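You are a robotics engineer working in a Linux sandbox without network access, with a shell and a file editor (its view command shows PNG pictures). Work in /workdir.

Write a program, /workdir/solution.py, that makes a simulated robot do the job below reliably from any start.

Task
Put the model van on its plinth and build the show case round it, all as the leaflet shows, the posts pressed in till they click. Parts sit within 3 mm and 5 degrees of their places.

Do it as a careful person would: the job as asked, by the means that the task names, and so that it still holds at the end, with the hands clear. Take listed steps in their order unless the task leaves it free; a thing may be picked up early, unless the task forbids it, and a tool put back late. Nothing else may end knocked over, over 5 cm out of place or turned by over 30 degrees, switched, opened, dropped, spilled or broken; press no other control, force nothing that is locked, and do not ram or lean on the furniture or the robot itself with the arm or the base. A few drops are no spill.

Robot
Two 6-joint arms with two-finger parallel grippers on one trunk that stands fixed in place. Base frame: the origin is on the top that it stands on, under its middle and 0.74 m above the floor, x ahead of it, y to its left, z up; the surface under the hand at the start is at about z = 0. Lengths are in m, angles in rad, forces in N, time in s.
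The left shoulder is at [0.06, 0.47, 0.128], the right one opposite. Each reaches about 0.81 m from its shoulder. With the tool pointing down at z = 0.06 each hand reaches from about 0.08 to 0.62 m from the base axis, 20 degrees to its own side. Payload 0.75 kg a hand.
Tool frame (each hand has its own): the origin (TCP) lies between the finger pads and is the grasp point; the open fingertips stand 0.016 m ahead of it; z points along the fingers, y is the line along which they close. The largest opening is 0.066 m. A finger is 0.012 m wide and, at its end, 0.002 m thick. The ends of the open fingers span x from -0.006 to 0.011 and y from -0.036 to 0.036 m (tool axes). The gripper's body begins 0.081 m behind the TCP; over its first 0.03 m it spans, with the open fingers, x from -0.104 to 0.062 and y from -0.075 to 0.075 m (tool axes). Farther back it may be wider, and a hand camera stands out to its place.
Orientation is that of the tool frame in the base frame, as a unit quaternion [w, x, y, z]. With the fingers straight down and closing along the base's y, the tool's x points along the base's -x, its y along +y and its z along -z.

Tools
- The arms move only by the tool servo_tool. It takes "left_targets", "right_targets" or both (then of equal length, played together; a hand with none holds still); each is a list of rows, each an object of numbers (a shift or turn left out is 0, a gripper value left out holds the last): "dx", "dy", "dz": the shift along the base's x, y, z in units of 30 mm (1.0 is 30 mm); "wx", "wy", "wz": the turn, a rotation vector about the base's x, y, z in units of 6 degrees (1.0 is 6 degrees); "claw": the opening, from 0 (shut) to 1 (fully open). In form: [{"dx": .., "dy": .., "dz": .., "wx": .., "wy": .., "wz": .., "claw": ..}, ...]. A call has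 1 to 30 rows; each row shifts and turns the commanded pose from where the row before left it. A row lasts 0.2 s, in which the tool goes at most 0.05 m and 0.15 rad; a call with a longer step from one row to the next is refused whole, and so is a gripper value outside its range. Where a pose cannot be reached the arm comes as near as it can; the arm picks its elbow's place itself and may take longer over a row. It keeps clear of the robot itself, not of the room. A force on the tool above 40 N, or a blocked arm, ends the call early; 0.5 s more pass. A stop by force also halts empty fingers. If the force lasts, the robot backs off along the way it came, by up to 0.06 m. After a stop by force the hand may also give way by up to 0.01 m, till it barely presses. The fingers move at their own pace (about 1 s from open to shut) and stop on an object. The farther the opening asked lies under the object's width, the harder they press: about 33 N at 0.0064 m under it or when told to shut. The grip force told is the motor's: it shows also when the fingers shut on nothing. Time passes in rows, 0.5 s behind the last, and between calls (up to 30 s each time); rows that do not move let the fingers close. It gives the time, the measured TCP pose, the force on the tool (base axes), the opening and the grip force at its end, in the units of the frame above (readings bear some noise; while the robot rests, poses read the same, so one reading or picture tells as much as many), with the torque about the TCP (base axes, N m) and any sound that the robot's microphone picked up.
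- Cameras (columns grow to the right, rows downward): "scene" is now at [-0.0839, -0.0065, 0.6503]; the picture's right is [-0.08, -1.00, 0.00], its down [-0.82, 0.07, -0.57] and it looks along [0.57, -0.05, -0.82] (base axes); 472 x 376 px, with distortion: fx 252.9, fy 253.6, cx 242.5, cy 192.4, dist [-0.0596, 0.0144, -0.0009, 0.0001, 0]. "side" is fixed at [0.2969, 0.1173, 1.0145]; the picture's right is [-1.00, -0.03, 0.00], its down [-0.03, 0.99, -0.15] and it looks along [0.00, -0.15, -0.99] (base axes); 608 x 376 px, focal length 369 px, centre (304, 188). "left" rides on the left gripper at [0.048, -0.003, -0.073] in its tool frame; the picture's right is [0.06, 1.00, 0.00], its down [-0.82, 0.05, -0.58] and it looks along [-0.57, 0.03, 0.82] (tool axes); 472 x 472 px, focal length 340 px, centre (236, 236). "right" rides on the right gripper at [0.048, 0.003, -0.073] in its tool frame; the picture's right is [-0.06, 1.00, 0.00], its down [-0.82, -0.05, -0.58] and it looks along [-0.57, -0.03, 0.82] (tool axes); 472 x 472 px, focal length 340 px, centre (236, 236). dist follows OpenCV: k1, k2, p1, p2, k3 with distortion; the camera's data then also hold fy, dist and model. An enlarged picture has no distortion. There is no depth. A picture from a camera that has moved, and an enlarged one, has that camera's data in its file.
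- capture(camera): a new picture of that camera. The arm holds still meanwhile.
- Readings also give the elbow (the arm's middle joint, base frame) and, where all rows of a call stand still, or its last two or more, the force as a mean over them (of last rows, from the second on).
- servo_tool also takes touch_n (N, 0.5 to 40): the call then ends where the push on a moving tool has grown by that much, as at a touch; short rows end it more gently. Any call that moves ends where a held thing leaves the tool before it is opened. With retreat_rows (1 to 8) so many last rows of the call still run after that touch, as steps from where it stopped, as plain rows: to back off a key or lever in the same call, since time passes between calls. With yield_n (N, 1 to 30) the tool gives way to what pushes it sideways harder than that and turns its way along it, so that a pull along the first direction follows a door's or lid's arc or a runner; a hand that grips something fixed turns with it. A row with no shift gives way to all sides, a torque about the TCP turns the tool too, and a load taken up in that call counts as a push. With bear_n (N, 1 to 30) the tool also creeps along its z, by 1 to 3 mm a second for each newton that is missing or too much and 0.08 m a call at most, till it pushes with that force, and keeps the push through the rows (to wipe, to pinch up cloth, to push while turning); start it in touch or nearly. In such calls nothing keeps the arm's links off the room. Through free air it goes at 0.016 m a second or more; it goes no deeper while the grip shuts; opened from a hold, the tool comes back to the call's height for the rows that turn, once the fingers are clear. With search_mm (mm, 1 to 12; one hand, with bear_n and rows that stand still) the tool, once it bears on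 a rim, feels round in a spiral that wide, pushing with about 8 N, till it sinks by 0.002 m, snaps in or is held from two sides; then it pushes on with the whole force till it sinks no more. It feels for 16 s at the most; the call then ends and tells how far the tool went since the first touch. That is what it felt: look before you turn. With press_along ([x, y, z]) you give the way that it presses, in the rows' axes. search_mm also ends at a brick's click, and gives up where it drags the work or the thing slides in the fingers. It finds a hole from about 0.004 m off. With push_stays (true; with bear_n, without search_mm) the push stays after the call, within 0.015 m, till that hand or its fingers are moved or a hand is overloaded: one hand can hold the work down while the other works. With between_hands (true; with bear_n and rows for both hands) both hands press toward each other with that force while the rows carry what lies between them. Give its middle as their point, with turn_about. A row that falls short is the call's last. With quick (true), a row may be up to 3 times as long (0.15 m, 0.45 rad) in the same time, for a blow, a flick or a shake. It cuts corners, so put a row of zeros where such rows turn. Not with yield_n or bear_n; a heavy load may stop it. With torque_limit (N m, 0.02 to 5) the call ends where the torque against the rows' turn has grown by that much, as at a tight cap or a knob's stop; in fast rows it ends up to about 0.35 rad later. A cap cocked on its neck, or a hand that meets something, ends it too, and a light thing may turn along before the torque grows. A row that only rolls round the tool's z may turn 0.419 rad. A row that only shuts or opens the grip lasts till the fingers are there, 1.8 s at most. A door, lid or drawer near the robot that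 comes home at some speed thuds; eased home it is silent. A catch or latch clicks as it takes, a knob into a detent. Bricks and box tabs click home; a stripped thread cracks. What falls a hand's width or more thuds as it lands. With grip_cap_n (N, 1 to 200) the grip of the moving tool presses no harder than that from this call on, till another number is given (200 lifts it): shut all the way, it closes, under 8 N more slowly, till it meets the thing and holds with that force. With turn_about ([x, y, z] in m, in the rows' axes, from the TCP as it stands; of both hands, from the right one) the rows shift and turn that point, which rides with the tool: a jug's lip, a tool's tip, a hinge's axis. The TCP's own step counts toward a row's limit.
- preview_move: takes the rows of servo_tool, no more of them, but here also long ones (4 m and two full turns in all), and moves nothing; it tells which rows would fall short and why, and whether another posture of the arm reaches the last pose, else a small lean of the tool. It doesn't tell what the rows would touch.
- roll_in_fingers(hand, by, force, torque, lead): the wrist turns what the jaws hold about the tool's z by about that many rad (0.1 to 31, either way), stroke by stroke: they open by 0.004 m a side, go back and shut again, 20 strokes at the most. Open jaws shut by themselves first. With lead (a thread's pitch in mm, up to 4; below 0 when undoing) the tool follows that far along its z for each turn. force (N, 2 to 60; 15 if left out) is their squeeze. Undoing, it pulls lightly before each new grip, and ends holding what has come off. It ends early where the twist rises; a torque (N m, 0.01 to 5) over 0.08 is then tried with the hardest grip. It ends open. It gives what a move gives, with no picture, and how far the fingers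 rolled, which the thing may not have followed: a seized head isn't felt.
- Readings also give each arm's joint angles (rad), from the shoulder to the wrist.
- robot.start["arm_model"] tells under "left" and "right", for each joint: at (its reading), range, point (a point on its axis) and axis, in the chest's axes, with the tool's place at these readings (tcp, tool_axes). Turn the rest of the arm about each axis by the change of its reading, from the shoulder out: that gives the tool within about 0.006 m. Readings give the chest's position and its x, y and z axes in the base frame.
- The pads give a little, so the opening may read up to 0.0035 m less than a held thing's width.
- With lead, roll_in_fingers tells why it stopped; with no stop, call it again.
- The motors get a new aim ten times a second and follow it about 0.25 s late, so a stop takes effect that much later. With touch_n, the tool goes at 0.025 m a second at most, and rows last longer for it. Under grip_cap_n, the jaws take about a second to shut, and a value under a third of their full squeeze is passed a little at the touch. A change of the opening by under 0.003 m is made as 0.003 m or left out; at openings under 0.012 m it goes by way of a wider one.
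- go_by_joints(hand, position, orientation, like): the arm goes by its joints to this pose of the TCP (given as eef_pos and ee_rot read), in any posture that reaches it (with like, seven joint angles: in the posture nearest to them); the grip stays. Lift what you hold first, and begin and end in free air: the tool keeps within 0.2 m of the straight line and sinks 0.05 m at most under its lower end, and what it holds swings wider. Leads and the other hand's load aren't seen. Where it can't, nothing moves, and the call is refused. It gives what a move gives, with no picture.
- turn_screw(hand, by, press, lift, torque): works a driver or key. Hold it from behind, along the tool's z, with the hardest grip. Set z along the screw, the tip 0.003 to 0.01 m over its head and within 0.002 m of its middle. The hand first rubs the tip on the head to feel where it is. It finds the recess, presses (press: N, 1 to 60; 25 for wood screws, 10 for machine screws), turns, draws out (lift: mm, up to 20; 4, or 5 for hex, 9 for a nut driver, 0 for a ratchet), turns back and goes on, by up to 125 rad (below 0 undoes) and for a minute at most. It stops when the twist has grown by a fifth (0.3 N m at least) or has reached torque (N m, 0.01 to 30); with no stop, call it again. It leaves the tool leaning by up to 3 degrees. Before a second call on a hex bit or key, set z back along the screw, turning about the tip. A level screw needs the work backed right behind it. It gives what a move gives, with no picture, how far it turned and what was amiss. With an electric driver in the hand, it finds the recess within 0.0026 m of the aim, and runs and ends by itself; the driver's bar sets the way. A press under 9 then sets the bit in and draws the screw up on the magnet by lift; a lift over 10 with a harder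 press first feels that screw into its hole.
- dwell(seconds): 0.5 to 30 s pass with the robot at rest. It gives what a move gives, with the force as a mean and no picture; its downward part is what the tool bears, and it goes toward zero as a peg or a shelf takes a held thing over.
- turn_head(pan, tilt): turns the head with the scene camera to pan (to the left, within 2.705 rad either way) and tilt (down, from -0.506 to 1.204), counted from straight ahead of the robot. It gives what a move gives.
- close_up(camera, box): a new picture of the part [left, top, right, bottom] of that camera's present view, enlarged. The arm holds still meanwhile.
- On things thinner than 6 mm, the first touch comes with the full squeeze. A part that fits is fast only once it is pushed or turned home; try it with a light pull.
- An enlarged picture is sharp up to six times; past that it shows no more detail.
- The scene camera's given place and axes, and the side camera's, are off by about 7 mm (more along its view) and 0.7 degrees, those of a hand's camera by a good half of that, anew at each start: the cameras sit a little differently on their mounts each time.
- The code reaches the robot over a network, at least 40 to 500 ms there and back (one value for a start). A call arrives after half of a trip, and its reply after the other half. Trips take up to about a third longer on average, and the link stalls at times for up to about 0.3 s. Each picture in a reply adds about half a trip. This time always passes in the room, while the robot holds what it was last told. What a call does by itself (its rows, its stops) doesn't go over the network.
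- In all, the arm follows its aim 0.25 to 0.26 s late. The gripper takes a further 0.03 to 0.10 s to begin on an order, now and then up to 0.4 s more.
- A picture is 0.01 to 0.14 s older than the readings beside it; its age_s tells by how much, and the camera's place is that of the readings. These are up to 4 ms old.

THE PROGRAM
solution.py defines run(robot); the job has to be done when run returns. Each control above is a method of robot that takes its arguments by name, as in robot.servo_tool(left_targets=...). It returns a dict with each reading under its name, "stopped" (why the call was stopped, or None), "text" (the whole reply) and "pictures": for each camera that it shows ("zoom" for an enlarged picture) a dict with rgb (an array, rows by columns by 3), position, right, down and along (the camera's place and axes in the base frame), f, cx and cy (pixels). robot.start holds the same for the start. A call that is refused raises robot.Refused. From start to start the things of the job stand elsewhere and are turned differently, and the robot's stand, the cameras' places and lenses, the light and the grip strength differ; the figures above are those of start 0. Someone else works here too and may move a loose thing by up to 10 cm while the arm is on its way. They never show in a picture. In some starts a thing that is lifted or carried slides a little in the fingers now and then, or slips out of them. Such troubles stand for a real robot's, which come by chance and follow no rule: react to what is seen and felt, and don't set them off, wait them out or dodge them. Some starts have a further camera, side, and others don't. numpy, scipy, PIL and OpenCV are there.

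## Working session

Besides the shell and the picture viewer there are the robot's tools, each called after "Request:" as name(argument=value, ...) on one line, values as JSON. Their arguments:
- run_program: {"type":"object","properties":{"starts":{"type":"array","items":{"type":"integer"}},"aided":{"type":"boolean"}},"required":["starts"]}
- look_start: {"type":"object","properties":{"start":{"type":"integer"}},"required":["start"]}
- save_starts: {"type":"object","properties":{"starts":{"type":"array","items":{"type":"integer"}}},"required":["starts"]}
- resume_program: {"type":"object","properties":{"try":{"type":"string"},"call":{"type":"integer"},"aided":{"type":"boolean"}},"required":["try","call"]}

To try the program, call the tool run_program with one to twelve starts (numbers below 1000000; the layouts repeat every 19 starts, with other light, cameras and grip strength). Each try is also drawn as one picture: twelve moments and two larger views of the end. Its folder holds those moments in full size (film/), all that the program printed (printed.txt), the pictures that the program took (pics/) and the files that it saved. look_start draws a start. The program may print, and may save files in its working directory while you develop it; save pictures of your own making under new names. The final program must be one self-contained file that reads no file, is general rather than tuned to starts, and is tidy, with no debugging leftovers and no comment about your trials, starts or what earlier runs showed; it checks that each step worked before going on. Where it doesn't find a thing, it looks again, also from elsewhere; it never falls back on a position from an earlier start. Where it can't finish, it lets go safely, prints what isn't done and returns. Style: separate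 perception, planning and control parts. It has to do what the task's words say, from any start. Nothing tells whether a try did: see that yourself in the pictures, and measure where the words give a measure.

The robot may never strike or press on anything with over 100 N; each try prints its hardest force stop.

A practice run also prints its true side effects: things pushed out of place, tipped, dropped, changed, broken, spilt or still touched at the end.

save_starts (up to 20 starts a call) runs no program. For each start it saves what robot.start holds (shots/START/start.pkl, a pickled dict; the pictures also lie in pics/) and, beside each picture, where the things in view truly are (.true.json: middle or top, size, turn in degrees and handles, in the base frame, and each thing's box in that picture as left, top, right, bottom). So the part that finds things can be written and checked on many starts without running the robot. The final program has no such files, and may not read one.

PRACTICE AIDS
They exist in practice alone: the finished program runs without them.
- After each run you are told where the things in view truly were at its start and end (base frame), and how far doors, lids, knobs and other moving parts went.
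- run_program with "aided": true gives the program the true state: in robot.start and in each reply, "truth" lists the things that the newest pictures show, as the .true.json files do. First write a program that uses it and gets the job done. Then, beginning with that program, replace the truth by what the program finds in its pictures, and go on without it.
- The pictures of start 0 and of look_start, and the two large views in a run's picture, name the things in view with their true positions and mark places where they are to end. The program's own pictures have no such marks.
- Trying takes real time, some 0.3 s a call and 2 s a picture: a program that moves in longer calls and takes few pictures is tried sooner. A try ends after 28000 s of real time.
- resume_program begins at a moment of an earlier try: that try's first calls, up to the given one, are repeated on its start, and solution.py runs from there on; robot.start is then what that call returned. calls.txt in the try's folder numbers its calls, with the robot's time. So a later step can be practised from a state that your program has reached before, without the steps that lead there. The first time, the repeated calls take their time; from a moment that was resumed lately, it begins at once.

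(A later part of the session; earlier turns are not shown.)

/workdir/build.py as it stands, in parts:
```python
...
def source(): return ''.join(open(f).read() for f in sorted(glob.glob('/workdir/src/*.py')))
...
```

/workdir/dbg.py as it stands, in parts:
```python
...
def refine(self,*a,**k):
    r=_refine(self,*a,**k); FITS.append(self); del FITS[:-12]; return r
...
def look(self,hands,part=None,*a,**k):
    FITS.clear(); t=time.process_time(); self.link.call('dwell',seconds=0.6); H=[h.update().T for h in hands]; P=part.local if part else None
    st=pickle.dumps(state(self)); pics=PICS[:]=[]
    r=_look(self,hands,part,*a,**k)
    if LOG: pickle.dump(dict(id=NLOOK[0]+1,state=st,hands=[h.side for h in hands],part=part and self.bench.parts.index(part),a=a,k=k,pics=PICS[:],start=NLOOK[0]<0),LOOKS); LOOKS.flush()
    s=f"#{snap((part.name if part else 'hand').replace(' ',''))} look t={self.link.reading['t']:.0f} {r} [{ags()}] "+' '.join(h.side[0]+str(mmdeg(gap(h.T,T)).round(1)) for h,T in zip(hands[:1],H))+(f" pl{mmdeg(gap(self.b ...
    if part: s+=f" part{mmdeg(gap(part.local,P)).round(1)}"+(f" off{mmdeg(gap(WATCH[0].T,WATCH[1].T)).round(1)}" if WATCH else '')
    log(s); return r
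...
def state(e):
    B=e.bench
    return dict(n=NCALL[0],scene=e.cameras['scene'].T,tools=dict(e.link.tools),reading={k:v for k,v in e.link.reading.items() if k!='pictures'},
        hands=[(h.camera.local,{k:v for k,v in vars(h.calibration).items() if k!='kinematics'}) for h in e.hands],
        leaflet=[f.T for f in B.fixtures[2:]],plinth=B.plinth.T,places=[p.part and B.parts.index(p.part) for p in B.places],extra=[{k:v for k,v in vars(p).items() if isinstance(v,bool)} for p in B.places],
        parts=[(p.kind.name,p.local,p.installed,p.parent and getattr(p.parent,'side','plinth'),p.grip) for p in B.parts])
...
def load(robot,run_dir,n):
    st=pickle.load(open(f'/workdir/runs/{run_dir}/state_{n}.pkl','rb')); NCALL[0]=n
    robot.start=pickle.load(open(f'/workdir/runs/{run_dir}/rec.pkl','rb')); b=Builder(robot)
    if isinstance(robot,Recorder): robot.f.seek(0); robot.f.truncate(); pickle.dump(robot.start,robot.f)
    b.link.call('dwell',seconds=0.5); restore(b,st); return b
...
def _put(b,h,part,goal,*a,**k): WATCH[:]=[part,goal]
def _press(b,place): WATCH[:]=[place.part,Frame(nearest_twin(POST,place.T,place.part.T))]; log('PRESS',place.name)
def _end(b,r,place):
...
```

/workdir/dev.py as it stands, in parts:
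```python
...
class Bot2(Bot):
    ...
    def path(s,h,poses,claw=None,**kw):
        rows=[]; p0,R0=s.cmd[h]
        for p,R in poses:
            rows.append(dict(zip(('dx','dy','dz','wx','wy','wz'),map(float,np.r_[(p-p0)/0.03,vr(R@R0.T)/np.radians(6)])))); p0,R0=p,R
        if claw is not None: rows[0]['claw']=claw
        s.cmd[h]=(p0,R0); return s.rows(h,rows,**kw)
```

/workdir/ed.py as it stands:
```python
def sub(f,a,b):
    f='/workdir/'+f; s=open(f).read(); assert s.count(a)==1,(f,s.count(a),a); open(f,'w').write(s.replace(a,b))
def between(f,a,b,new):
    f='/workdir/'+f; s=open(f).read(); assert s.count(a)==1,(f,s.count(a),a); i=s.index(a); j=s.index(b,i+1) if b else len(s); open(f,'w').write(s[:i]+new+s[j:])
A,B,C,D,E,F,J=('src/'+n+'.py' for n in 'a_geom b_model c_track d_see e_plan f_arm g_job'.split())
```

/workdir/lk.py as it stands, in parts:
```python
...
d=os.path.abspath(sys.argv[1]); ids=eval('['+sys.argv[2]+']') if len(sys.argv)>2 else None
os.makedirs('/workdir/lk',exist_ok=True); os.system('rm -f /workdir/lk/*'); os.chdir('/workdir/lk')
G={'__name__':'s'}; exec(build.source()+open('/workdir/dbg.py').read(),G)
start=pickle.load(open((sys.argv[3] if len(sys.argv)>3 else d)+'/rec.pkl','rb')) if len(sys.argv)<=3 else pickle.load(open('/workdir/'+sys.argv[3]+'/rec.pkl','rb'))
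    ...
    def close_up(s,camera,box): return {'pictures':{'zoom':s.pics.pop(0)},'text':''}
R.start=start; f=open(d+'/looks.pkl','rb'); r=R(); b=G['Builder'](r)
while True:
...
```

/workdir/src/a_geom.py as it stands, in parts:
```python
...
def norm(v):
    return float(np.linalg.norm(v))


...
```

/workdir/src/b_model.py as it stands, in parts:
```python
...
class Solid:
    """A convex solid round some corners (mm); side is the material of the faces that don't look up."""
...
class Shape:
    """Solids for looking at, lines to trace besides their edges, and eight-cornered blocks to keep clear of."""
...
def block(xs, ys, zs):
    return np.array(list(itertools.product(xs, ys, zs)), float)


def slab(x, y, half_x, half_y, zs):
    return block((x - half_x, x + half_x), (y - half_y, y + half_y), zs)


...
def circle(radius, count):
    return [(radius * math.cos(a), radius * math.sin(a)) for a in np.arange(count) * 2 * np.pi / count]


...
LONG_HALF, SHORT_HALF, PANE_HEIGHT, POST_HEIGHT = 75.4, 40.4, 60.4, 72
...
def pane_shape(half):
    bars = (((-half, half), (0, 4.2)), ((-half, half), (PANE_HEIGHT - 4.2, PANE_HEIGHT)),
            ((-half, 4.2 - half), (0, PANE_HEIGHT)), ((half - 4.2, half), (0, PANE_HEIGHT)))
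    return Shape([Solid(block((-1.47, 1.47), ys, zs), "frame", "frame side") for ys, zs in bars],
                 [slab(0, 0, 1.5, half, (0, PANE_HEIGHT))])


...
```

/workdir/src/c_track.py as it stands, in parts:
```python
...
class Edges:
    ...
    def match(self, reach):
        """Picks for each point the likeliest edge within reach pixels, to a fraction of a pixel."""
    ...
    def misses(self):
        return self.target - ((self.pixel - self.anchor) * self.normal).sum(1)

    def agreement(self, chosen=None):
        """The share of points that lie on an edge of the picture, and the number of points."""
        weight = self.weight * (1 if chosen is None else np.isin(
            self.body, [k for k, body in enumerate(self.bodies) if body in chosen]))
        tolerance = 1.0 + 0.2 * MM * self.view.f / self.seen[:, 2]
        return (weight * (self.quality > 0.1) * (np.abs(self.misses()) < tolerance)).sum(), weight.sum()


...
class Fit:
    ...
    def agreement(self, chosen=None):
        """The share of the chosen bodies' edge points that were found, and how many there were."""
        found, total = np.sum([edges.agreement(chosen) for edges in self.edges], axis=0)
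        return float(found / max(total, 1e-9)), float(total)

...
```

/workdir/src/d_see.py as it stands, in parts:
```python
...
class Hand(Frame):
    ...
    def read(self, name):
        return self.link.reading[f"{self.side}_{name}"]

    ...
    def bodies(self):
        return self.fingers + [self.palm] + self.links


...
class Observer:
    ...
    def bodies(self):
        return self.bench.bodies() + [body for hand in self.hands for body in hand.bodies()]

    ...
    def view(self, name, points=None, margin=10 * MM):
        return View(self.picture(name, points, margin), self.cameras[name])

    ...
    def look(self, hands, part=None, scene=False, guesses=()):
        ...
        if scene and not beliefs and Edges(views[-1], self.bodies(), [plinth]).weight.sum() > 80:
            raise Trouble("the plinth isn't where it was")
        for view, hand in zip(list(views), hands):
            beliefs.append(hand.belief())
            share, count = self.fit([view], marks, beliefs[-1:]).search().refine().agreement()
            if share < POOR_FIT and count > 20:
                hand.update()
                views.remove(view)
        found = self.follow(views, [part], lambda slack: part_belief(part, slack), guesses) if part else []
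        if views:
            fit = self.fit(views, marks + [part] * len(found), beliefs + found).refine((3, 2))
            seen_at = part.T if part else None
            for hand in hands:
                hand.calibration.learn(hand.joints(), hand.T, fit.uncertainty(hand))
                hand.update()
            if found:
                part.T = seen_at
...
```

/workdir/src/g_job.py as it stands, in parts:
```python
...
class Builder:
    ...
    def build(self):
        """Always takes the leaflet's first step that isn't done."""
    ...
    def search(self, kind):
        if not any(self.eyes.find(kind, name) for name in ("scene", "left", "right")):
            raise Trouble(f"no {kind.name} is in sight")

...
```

View /workdir/pics/a.png

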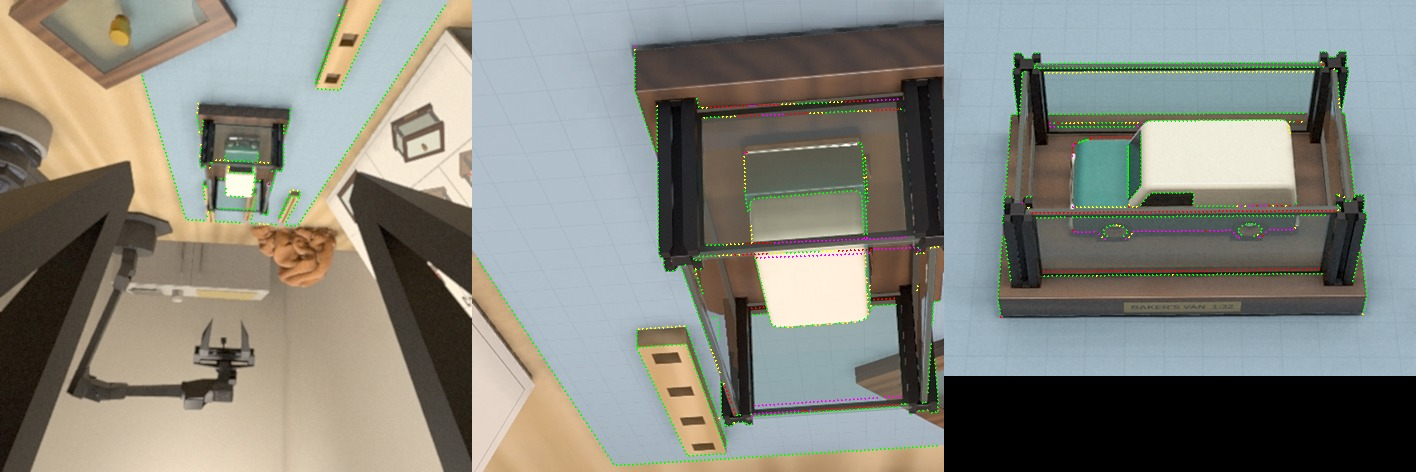

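```bash
cd /workdir && cat > nom.py <<'EOF'
"""nom.py DIR id place_index : overlays of a part at its nominal place in a recorded look."""
import sys,os,pickle,build
d=os.path.abspath(sys.argv[1]); idd=int(sys.argv[2]); pi=eval(sys.argv[3])
os.makedirs('/workdir/lk',exist_ok=True); os.chdir('/workdir/lk')
G={'__name__':'s'}; exec(build.source()+open('/workdir/dbg.py').read(),G)
import numpy as np,cv2
start=pickle.load(open(d+'/rec.pkl','rb'))
class R:
    Refused=Exception
    def dwell(s,seconds): return b.link.reading
    def close_up(s,camera,box): return {'pictures':{'zoom':s.pics.pop(0)},'text':''}
R.start=start; f=open(d+'/looks.pkl','rb'); r=R(); b=G['Builder'](r)
while True:
    L=pickle.load(f)
    if L['id']==idd: break
st=pickle.loads(L['state']); b.link.reading=st['reading']; b.link.tools=st['tools']; G['restore'](b,st); r.pics=list(L['pics'])
H={h.side:h for h in b.hands}
b.eyes.look([H[s] for s in L['hands']],None if L['part'] is None else b.bench.parts[L['part']],*L['a'],**L['k'])
views=G['FITS'][-1].views
parts=[]
for k in pi:
    pl=b.bench.places[k]; p=pl.part or b.bench.parts[L['part']]; p.T=G['nearest_twin'](p.kind,pl.T,p.T); parts.append(p)
for p in parts:
    fit=b.eyes.fit(views,[p],[G['part_belief'](p,1)]).refine((4,3,2)); print(fit.agreement(),[np.round(e.agreement()) for e in fit.edges], G['mmdeg'](G['gap'](p.T,G['nearest_twin'](p.kind,b.bench.places[pi[parts.index(p)]].T,p.T))))
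E=[G['Edges'](v,b.eyes.bodies(),parts,spacing=6) for v in views]
for e in E: e.match(2)
ims=[]
for e in E[-2:]:
    im=(255*(e.view.rgb[:,:,::-1].clip(0,255)/255)**0.7).astype(np.uint8); sc=2; im=cv2.resize(im,None,fx=sc,fy=sc,interpolation=cv2.INTER_CUBIC)
    for p,m,q in zip(e.pixel,e.misses(),e.quality):
        c=(0,255,0) if abs(m)<0.6 else (0,255,255) if abs(m)<1.3 else (0,0,255)
        if q<0.1: c=(255,0,255)
        cv2.circle(im,tuple(np.round(((p+0.5)*sc-0.5)*16).astype(int)),20,c,-1,shift=4)
    ims.append(np.pad(im,((0,944-im.shape[0]),(0,0),(0,0))))
cv2.imwrite('/workdir/pics/a.png',np.hstack(ims))
EOF
python nom.py runs/021_start5 90 '[5,6,7,8]'
```

```text
(0.7073170731707316, 209.10000000000002) [array([5., 5.]), array([34., 35.]), array([109., 169.])] [ 0.47  0.07 -0.36 -0.12 -0.27 -0.08]
(0.561511423550088, 113.79999999999998) [array([15., 16.]), array([45., 93.]), array([4., 5.])] [ 0.03  0.02 -0.13 -0.35  0.03  0.39]
(0.7211267605633802, 142.0) [array([12., 12.]), array([ 87., 126.]), array([4., 4.])] [0.41 0.08 0.15 0.2  0.2  0.36]
(0.7488151658767773, 189.89999999999998) [array([0., 0.]), array([12., 12.]), array([130., 178.])] [ 0.51  0.42  1.01  0.01 -0.51  0.23]
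```

View /workdir/pics/a.png

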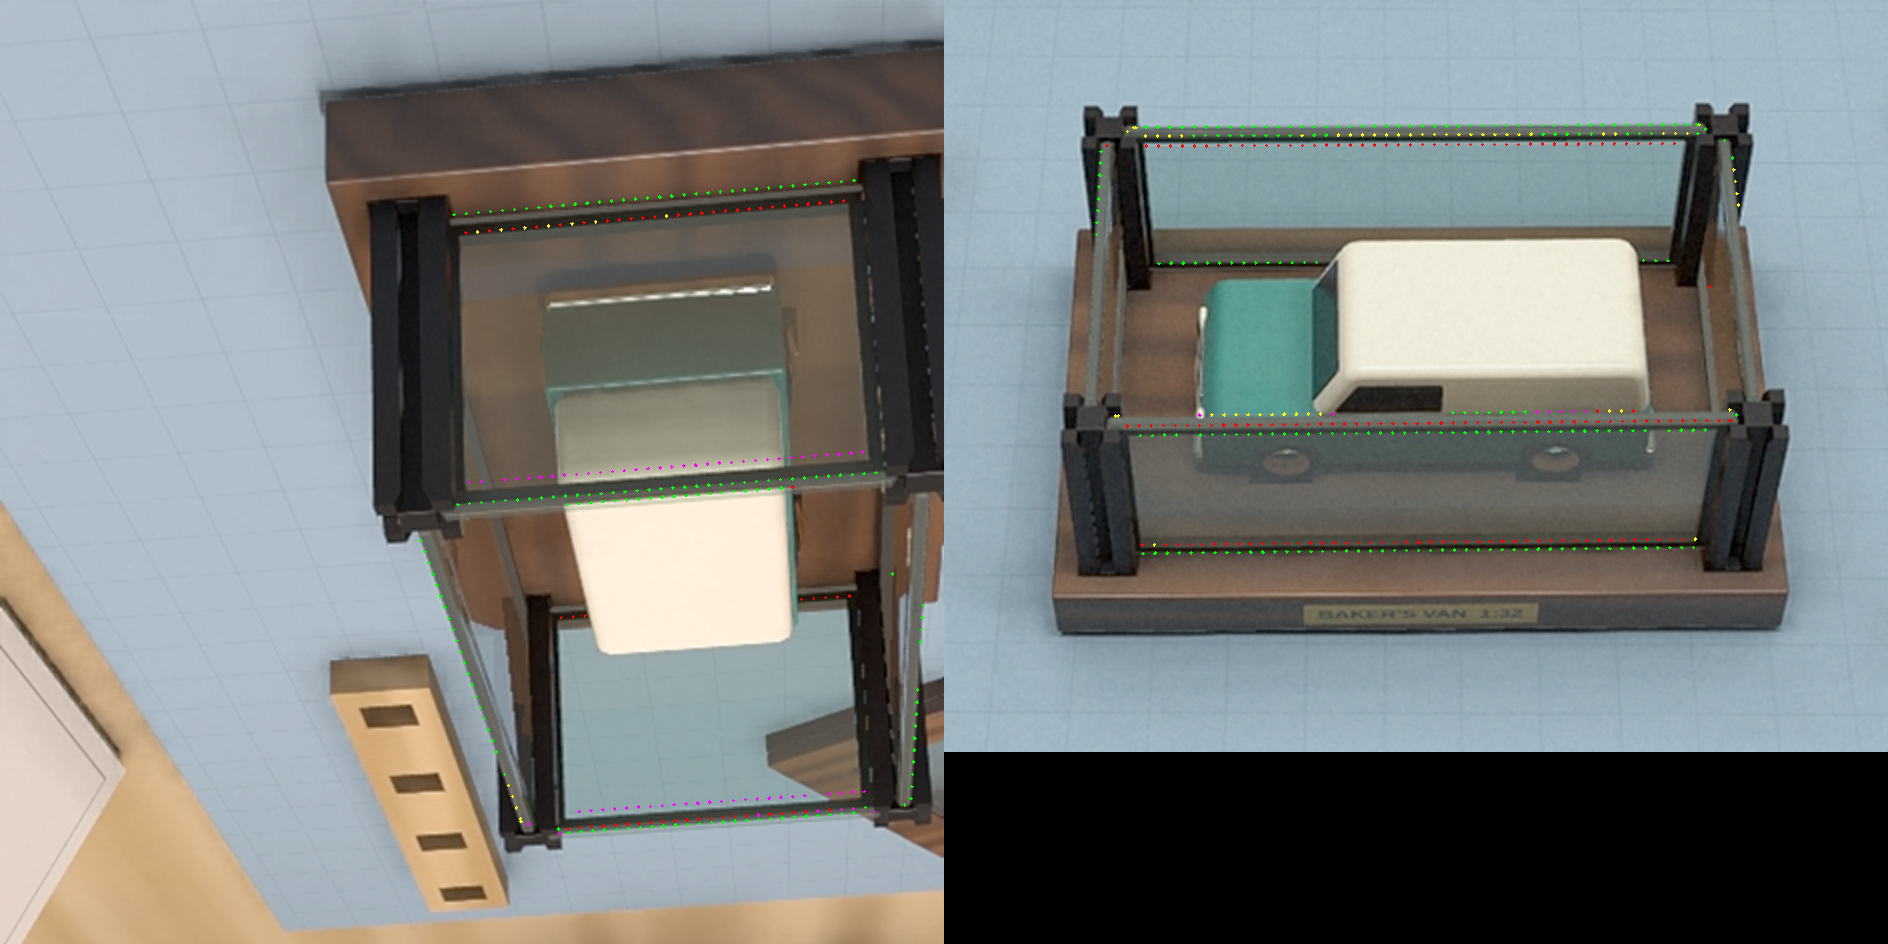

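```bash
cd /workdir && cat > scanp.py <<'EOF'
import sys,os,pickle,build,itertools
os.makedirs('/workdir/lk',exist_ok=True); os.chdir('/workdir/lk')
G={'__name__':'s'}; exec(build.source()+open('/workdir/dbg.py').read(),G)
import numpy as np,cv2
def load(d,want):
    start=pickle.load(open(d+'/rec.pkl','rb'))
    class R:
        Refused=Exception
        def dwell(s,seconds): return b.link.reading
        def close_up(s,camera,box): return {'pictures':{'zoom':s.pics.pop(0)},'text':''}
    R.start=start; f=open(d+'/looks.pkl','rb')
    while True:
        try: L=pickle.load(f)
        except EOFError: return
        st=pickle.loads(L['state'])
        if L['part'] is None or not want(L,st): continue
        r=R(); b=G['Builder'](r)
        b.link.reading=st['reading']; b.link.tools=st['tools']; G['restore'](b,st); r.pics=list(L['pics'])
        H={h.side:h for h in b.hands}; p=b.bench.parts[L['part']]
        b.eyes.look([H[s] for s in L['hands']],p,*L['a'],**L['k'])
        yield L,b,p,G['FITS'][-1].views
def shape(half,h,w,t,H=60.4):
    bars=(((-half,half),(0,h)),((-half,half),(H-h,H)),((-half,w-half),(0,H)),((half-w,half),(0,H)))
    return G['Shape']([G['Solid'](G['block']((-t,t),ys,zs),'frame','frame side') for ys,zs in bars],[G['slab'](0,0,1.5,half,(0,H))])
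if __name__=='__main__':
  for run in ('021_start5','021_start0'):
    for L,b,p,views in load('/workdir/runs/'+run,lambda L,st:'pane' in st['parts'][L['part']][0] and st['parts'][L['part']][3] in('left','right') and L['id']<90):
        half=75.4 if 'long' in p.name else 40.4; T=p.T; out=[]
        for h in (2.4,2.8,3.2,3.6,4.2):
            p.shape=shape(half,h,h,1.47); p.T=T
            fit=b.eyes.fit(views,[p],[G['part_belief'](p,1)]).refine((4,3,2)); out.append('%.2f/%d'%fit.agreement())
        print(run,L['id'],p.name,*out)
EOF
python scanp.py
```

```text
021_start5 63 long pane 0.78/462 0.87/455 0.87/454 0.86/457 0.80/459
021_start5 64 long pane 0.87/446 0.90/397 0.91/400 0.91/402 0.79/468
021_start5 65 long pane 0.88/393 0.91/391 0.94/393 0.94/394 0.79/397
021_start5 66 long pane 0.96/119 0.92/125 0.97/128 0.90/137 0.70/140
021_start5 70 short pane 0.81/342 0.74/344 0.63/349 0.75/344 0.82/353
021_start5 71 short pane 0.70/246 0.68/247 0.66/251 0.84/252 0.84/255
021_start5 72 short pane 0.86/254 0.85/257 0.74/261 0.79/259 0.84/254
021_start5 73 short pane 0.59/121 0.58/122 0.59/122 0.63/121 0.81/120
021_start5 77 short pane 0.73/535 0.74/538 0.84/542 0.83/541 0.79/549
021_start5 78 short pane 0.81/470 0.81/471 0.91/476 0.92/483 0.84/481
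021_start5 79 short pane 0.70/432 0.88/435 0.72/431 0.69/437 0.83/441
021_start5 80 short pane 0.58/152 0.59/153 0.59/154 0.89/155 0.78/155
021_start5 84 long pane 0.80/373 0.80/380 0.83/370 0.88/364 0.82/370
021_start5 85 long pane 0.53/299 0.53/299 0.88/296 0.88/299 0.72/302
021_start5 86 long pane 0.83/195 0.73/191 0.73/184 0.75/203 0.74/203
021_start5 87 long pane 0.79/130 0.97/129 0.98/129 0.97/132 0.75/134
021_start0 60 long pane 0.77/410 0.78/409 0.88/412 0.88/418 0.78/420
021_start0 61 long pane 0.82/445 0.89/445 0.91/445 0.89/447 0.82/450
021_start0 62 long pane 0.92/380 0.87/382 0.93/383 0.95/383 0.77/349
021_start0 63 long pane 0.97/136 0.98/136 0.99/134 0.98/136 0.75/135
021_start0 67 short pane 0.76/301 0.73/303 0.62/311 0.89/314 0.89/323
021_start0 68 short pane 0.74/239 0.69/246 0.74/243 0.87/236 0.87/254
021_start0 69 short pane 0.63/256 0.64/256 0.67/253 0.79/242 0.78/265
021_start0 70 short pane 0.71/82 0.81/82 0.69/87 0.84/80 0.89/80
021_start0 74 short pane 0.72/532 0.70/532 0.77/538 0.82/538 0.73/542
021_start0 75 short pane 0.73/490 0.72/488 0.81/490 0.83/495 0.75/490
021_start0 76 short pane 0.68/430 0.87/458 0.82/428 0.79/434 0.71/435
021_start0 77 short pane 0.64/142 0.63/140 0.58/143 0.86/144 0.83/143
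021_start0 81 long pane 0.86/386 0.86/389 0.85/385 0.87/379 0.74/386
021_start0 82 long pane 0.61/282 0.84/286 0.85/283 0.85/282 0.73/286
021_start0 83 long pane 0.80/249 0.72/248 0.70/249 0.70/249 0.73/252
021_start0 84 long pane 0.80/155 0.98/148 0.99/146 0.98/147 0.78/151
```

```bash
cd /workdir && cat > scanq.py <<'EOF'
from scanp import *
ims=[]
for L,b,p,views in load('/workdir/runs/021_start5',lambda L,st:L['id'] in (71,78)):
    half=75.4 if 'long' in p.name else 40.4
    p.shape=shape(half,3.5,3.5,1.47)
    fit=b.eyes.fit(views,[p],[G['part_belief'](p,1)]).refine((4,3,2)); print(fit.agreement(),[np.round(e.agreement()) for e in fit.edges])
    row=[]
    for e in fit.edges[:2]:
        im=(255*(e.view.rgb[:,:,::-1].clip(0,255)/255)**0.6).astype(np.uint8); sc=2; im=cv2.resize(im,None,fx=sc,fy=sc,interpolation=cv2.INTER_CUBIC)
        for pp,m,q in list(zip(e.pixel,e.misses(),e.quality))[::2]:
            c=(0,255,0) if abs(m)<0.6 else (0,255,255) if abs(m)<1.3 else (0,0,255)
            if q<0.1: c=(255,0,255)
            cv2.circle(im,tuple(np.round(((pp+0.5)*sc-0.5)*16).astype(int)),20,c,-1,shift=4)
        row.append(im)
    ims.append(np.hstack(row))
cv2.imwrite('/workdir/pics/a.png',ims[1])
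cv2.imwrite('/workdir/pics/b.png',ims[0])
EOF
python scanq.py
```

```text
(0.8397614314115308, 251.5) [array([64., 72.]), array([147., 180.]), array([0., 0.])]
(0.8306418219461696, 483.00000000000006) [array([39., 45.]), array([320., 392.]), array([42., 46.])]
```

View /workdir/pics/a.png

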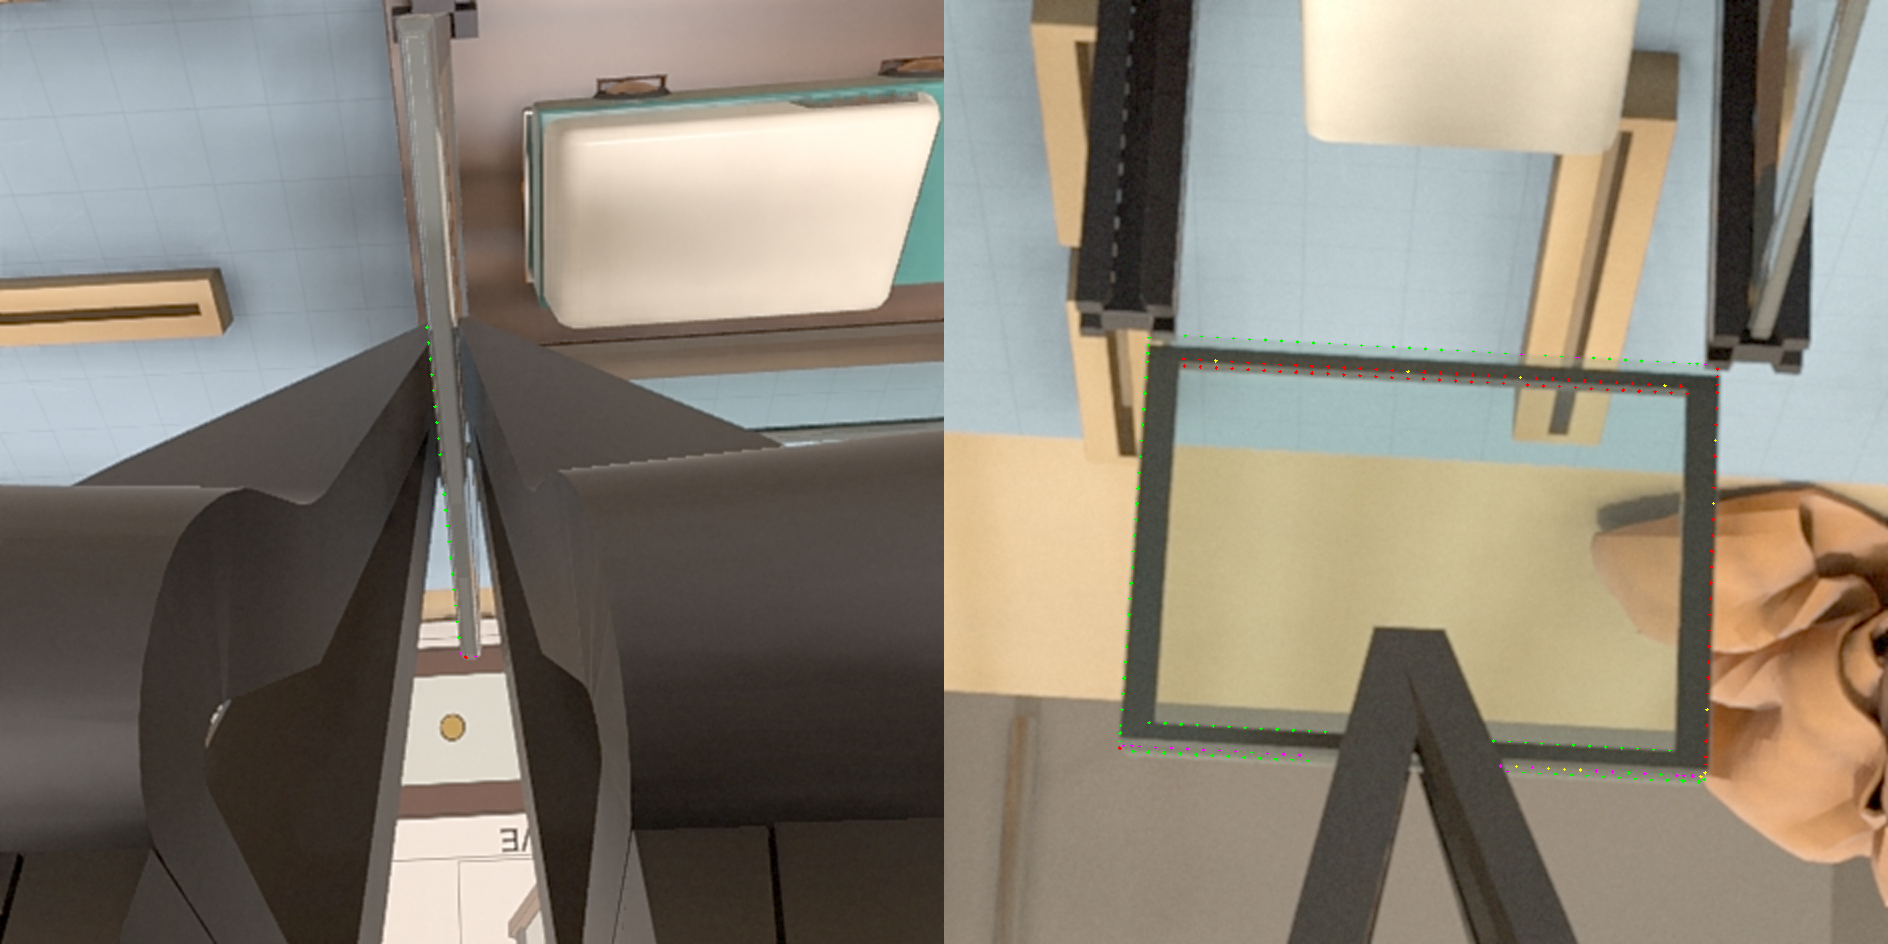

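```bash
cd /workdir && cat > scanq.py <<'EOF'
from scanp import *
ims=[]
for L,b,p,views in load('/workdir/runs/021_start5',lambda L,st:L['id'] in (78,)):
    im=(255*(views[1].rgb[:,:,::-1].clip(0,255)/255)**0.6).astype(np.uint8)
    a=cv2.resize(im[155:215,90:150],None,fx=8,fy=8,interpolation=cv2.INTER_CUBIC)
    c=cv2.resize(im[335:395,80:140],None,fx=8,fy=8,interpolation=cv2.INTER_CUBIC)
    d=cv2.resize(im[345:405,335:395],None,fx=8,fy=8,interpolation=cv2.INTER_CUBIC)
    cam=G['inverse'](p.T)@views[1].camera.T; print(cam[:3,3]*1e3, views[1].f)
    im=(255*(views[0].rgb[:,:,::-1].clip(0,255)/255)**0.6).astype(np.uint8)
    e=cv2.resize(im[0:60,180:240],None,fx=8,fy=8,interpolation=cv2.INTER_CUBIC)
    cv2.imwrite('/workdir/pics/a.png',np.hstack([a,c,d,e]))
EOF
python scanq.py
```

```text
[-542.98   -4.67  199.74] 2028.2
```

View /workdir/pics/a.png

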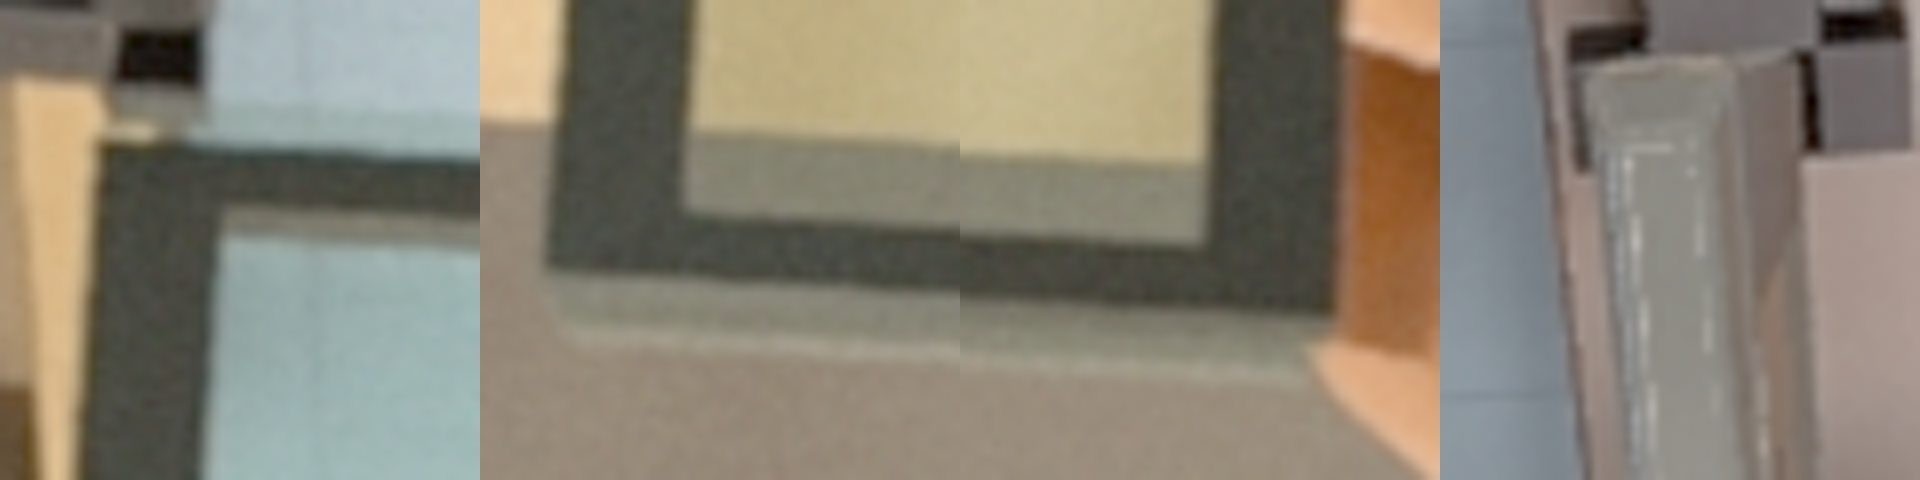

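```bash
cd /workdir && cat > scanq.py <<'EOF'
from scanp import *
def shape2(half,z0=1.8,h=2.2,top=1.8,ht=2.2,w=4.2,t=1.45,cap=0,capw=0.8,H=60.4):
    bars=(((-half,half),(z0,z0+h)),((-half,half),(H-top-ht,H-top)),((-half,w-half),(z0,H-top)),((half-w,half),(z0,H-top)))
    S=[G['Solid'](G['block']((-t,t),ys,zs),'frame','frame side') for ys,zs in bars]
    if cap: S.append(G['Solid'](np.vstack([G['block']((-t,t),(-half,half),(H-top,)),G['block']((-capw,capw),(-half+0.8,half-0.8),(H-top+cap,))]),'frame'))
    return G['Shape'](S,[G['slab'](0,0,1.5,half,(0,H))])
data=[]
for run in ('021_start5','021_start0','021_start1'):
    for L,b,p,views in load('/workdir/runs/'+run,lambda L,st:'pane' in st['parts'][L['part']][0] and not st['parts'][L['part']][2] and L['id']<89):
        kind='hand' if hasattr(p.parent,'side') else 'rack' if abs(p.T[1,3])>0.15 else 'set'
        if kind=='set':
            pl=min(b.bench.places[5:9],key=lambda q:np.linalg.norm(q.T[:3,3]-p.T[:3,3])); p.T=G['nearest_twin'](p.kind,pl.T,p.T)
        data.append((kind,b,p,views,p.T))
def score(**k):
    out={'hand':[],'rack':[],'set':[]}; S={75.4:shape2(75.4,**k),40.4:shape2(40.4,**k)}; offs=[]
    for kind,b,p,views,T in data:
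        p.shape=S[75.4 if 'long' in p.name else 40.4]; p.T=T
        fit=b.eyes.fit(views,[p],[G['part_belief'](p,1)]).refine((4,3,2)); out[kind].append(fit.agreement())
        if kind!='hand': offs.append((kind=='set',(p.T[2,3]-T[2,3])*1e3))
    offs=np.array(offs)
    print(k,{n:'%.3f (min %.2f) n%d'%(np.mean([a for a,_ in v]),min(a for a,_ in v),np.mean([a for _,a in v])) for n,v in out.items()},'dz set %.2f'%offs[offs[:,0]>0,1].mean(),flush=True)
score(z0=0,h=4.2,top=0,ht=4.2)
score()
score(cap=1.8)
score(cap=1.8,capw=0.4)
score(top=1.2,ht=2.8)
score(top=1.5,ht=2.5,z0=1.5,h=2.5)
score(z0=2,h=2,top=2,ht=2,cap=1.8)
EOF
python scanq.py
```

```text
{'z0': 0, 'h': 4.2, 'top': 0, 'ht': 4.2} {'hand': '0.795 (min 0.69) n324', 'rack': '0.935 (min 0.66) n88', 'set': '0.723 (min 0.63) n156'} dz set -0.07
{} {'hand': '0.890 (min 0.61) n319', 'rack': '0.920 (min 0.65) n90', 'set': '0.817 (min 0.54) n168'} dz set 0.39
{'cap': 1.8} {'hand': '0.912 (min 0.65) n391', 'rack': '0.915 (min 0.61) n171', 'set': '0.827 (min 0.51) n203'} dz set 0.35
{'cap': 1.8, 'capw': 0.4} {'hand': '0.914 (min 0.65) n394', 'rack': '0.917 (min 0.62) n171', 'set': '0.788 (min 0.50) n203'} dz set 0.37
{'top': 1.2, 'ht': 2.8} {'hand': '0.907 (min 0.62) n319', 'rack': '0.919 (min 0.66) n89', 'set': '0.863 (min 0.53) n169'} dz set 0.24
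{'top': 1.5, 'ht': 2.5, 'z0': 1.5, 'h': 2.5} {'hand': '0.909 (min 0.59) n318', 'rack': '0.922 (min 0.66) n90', 'set': '0.859 (min 0.49) n169'} dz set 0.42
{'z0': 2, 'h': 2, 'top': 2, 'ht': 2, 'cap': 1.8} {'hand': '0.886 (min 0.65) n390', 'rack': '0.901 (min 0.60) n173', 'set': '0.763 (min 0.50) n202'} dz set 0.29
```

```bash
cd /workdir && python - <<'EOF'
s=open('scanq.py').read()
s=s[:s.index('def score')]+'''
def score(k,keep=False):
    out={'hand':[],'rack':[],'set':[]}; S={75.4:shape2(75.4,**k),40.4:shape2(40.4,**k)}
    for i,(kind,b,p,views,T) in enumerate(data):
        p.shape=S[75.4 if 'long' in p.name else 40.4]; p.T=T
        fit=b.eyes.fit(views,[p],[G['part_belief'](p,1)])
        if keep and kind=='hand': fit.search()
        fit.refine((4,3,2)); 
        q=sum((e.weight*(e.quality>0.1)*np.exp(-(e.misses()/1.0)**2)).sum() for e in fit.edges)/sum(e.weight.sum() for e in fit.edges)
        out[kind].append((q,fit.agreement()[0]))
        if keep and kind=='hand': data[i]=(kind,b,p,views,p.T)
    if keep: print(k,{n:'%.3f %.3f (min %.2f)'%(*np.mean(v,0),min(a for _,a in v)) for n,v in out.items()},flush=True)
    return np.mean([np.mean(v,0)[0] for v in out.values()]+[np.mean(out['hand'],0)[0]])
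for k in (dict(z0=1.8,h=2.2,top=1.4,ht=2.6,w=4.2,t=1.45,cap=0),dict(z0=1.8,h=2.2,top=1.8,ht=2.2,w=4.2,t=1.45,cap=1.6,capw=0.8)):
  for rnd in range(2):
    score(k,True); best=score(k)
    for n in k:
        if k[n]==0: continue
        for d in (0.25,-0.25) if n!='t' else (0.1,-0.1):
            ok=False
            while True:
                k2=dict(k); k2[n]=round(k2[n]+d,2)
                if k2[n]<=0.1: break
                v=score(k2)
                if v>best: best=v; k=k2; ok=True
                else: break
            if ok: break
  score(k,True)
'''
open('scanq.py','w').write(s)
EOF
timeout 560 python scanq.py
```

```text
{'z0': 1.8, 'h': 2.2, 'top': 1.4, 'ht': 2.6, 'w': 4.2, 't': 1.45, 'cap': 0} {'hand': '0.767 0.931 (min 0.73)', 'rack': '0.819 0.921 (min 0.66)', 'set': '0.774 0.870 (min 0.54)'}
{'z0': 1.05, 'h': 2.45, 'top': 0.9, 'ht': 2.6, 'w': 4.7, 't': 1.55, 'cap': 0} {'hand': '0.816 0.937 (min 0.82)', 'rack': '0.800 0.917 (min 0.66)', 'set': '0.903 0.976 (min 0.93)'}
{'z0': 1.55, 'h': 2.45, 'top': 0.9, 'ht': 2.35, 'w': 4.45, 't': 1.65, 'cap': 0} {'hand': '0.851 0.947 (min 0.85)', 'rack': '0.799 0.936 (min 0.67)', 'set': '0.938 0.976 (min 0.93)'}
{'z0': 1.8, 'h': 2.2, 'top': 1.8, 'ht': 2.2, 'w': 4.2, 't': 1.45, 'cap': 1.6, 'capw': 0.8} {'hand': '0.739 0.939 (min 0.77)', 'rack': '0.822 0.918 (min 0.61)', 'set': '0.712 0.791 (min 0.50)'}
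```

```bash
cd /workdir && python - <<'EOF'
from ed import *
between(B,'def pane_shape(half):','def lid_shape','''def pane_shape(half):
    """The dark frame that runs round inside the glass."""
    bars = (((-half, half), (1.5, 4)), ((-half, half), (57.1, 59.5)),
            ((-half, 4.4 - half), (1.5, 59.5)), ((half - 4.4, half), (1.5, 59.5)))
    return Shape([Solid(block((-1.6, 1.6), ys, zs), "frame", "frame side") for ys, zs in bars],
                 [slab(0, 0, 1.5, half, (0, PANE_HEIGHT))])


''')
EOF
sed -n '/^def pane_shape/,/^def van/p' src/b_model.py | head -14
cat > plm.sh <<'EOF'
#!/bin/bash
# plm.sh DIR : where the plinth moved
python - "$1" <<'PY'
import re,sys,numpy as np
last=np.zeros(3); tag=''
for l in open(f'/workdir/runs/{sys.argv[1]}/o.txt'):
    if l.startswith(('PICK','PRESS','END','AUDIT')): tag=l[:28].strip()
    m=re.search(r'^(#\d+).* pl\[([^\]]*)\]',l)
    if m:
        p=np.array(m.group(2).split(),float)
        if np.abs((p-last)*(1,1,1.6)).max()>0.35: print(m.group(1),tag,(p-last).round(1),l[l.rfind(' off'):].strip() if ' off' in l else '')
        last=p
PY
EOF
chmod +x plm.sh; for r in 0 1 5 8; do echo == $r; ./plm.sh 021_start$r; done
```

```text
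def pane_shape(half):
    """The dark frame that runs round inside the glass."""
    bars = (((-half, half), (1.5, 4)), ((-half, half), (57.1, 59.5)),
            ((-half, 4.4 - half), (1.5, 59.5)), ((half - 4.4, half), (1.5, 59.5)))
    return Shape([Solid(block((-1.6, 1.6), ys, zs), "frame", "frame side") for ys, zs in bars],
                 [slab(0, 0, 1.5, half, (0, PANE_HEIGHT))])


def lid_shape():
    frame = slab(0, 0, 56.1, 91.1, (0, 9.5))
    knob = [(x, y, z) for radius, z in ((7.5, 9.5), (9.2, 27), (8.7, 29.5)) for x, y in circle(radius, 16)]
    return Shape([Solid(frame, "walnut", "walnut side"), Solid(slab(0, 0, 36.6, 71.6, (8.5, 9.502)), "glass"),
                  Solid(knob, "brass")], [frame, slab(0, 0, 9, 9, (9.5, 30))])

== 0
#23 PICK post left cost 2.0 from [-0.5  0.2  0.1] off[3.5 1.2 31.9 0.5 -1.4 -0.3]
== 1
#44 PICK post left cost 0.1 from [-0.8  0.3  0.1] off[8.6 -2 44.9 -1.3 -3.2 0.2]
#73 PICK short pane right cost 3 [-0.4  0.2 -0.1] off[0.1 -0.3 1.7 -0.7 -0.5 0.1]
#77 PICK short pane right cost 0 [0.1 0.4 0.2] off[2.5 -1.6 78 -2.4 -8.4 0]
== 5
#71 PICK short pane right cost 3 [-2.8  1.1  0.6] off[8.1 1.3 64.2 -0.3 -0.4 -0.5]
#73 PICK short pane right cost 3 [1.3 0.4 0. ] off[1.2 2.4 0.8 2.1 -1 -0.2]
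== 8
#17 PICK post left cost 2.0 from [-0.6  0.3  0.1] off[9 -5.6 44.2 -7.5 -2.4 -0.4]
#71 PICK short pane right cost 3 [-1.7  1.7  1.4] off[7 0.2 62.9 -0.6 -0.3 -1.7]
#73 PICK short pane right cost 3 [-1.4 -1.5  0.4] off[0.4 1.1 0.4 0.3 -0.8 -0.1]
```

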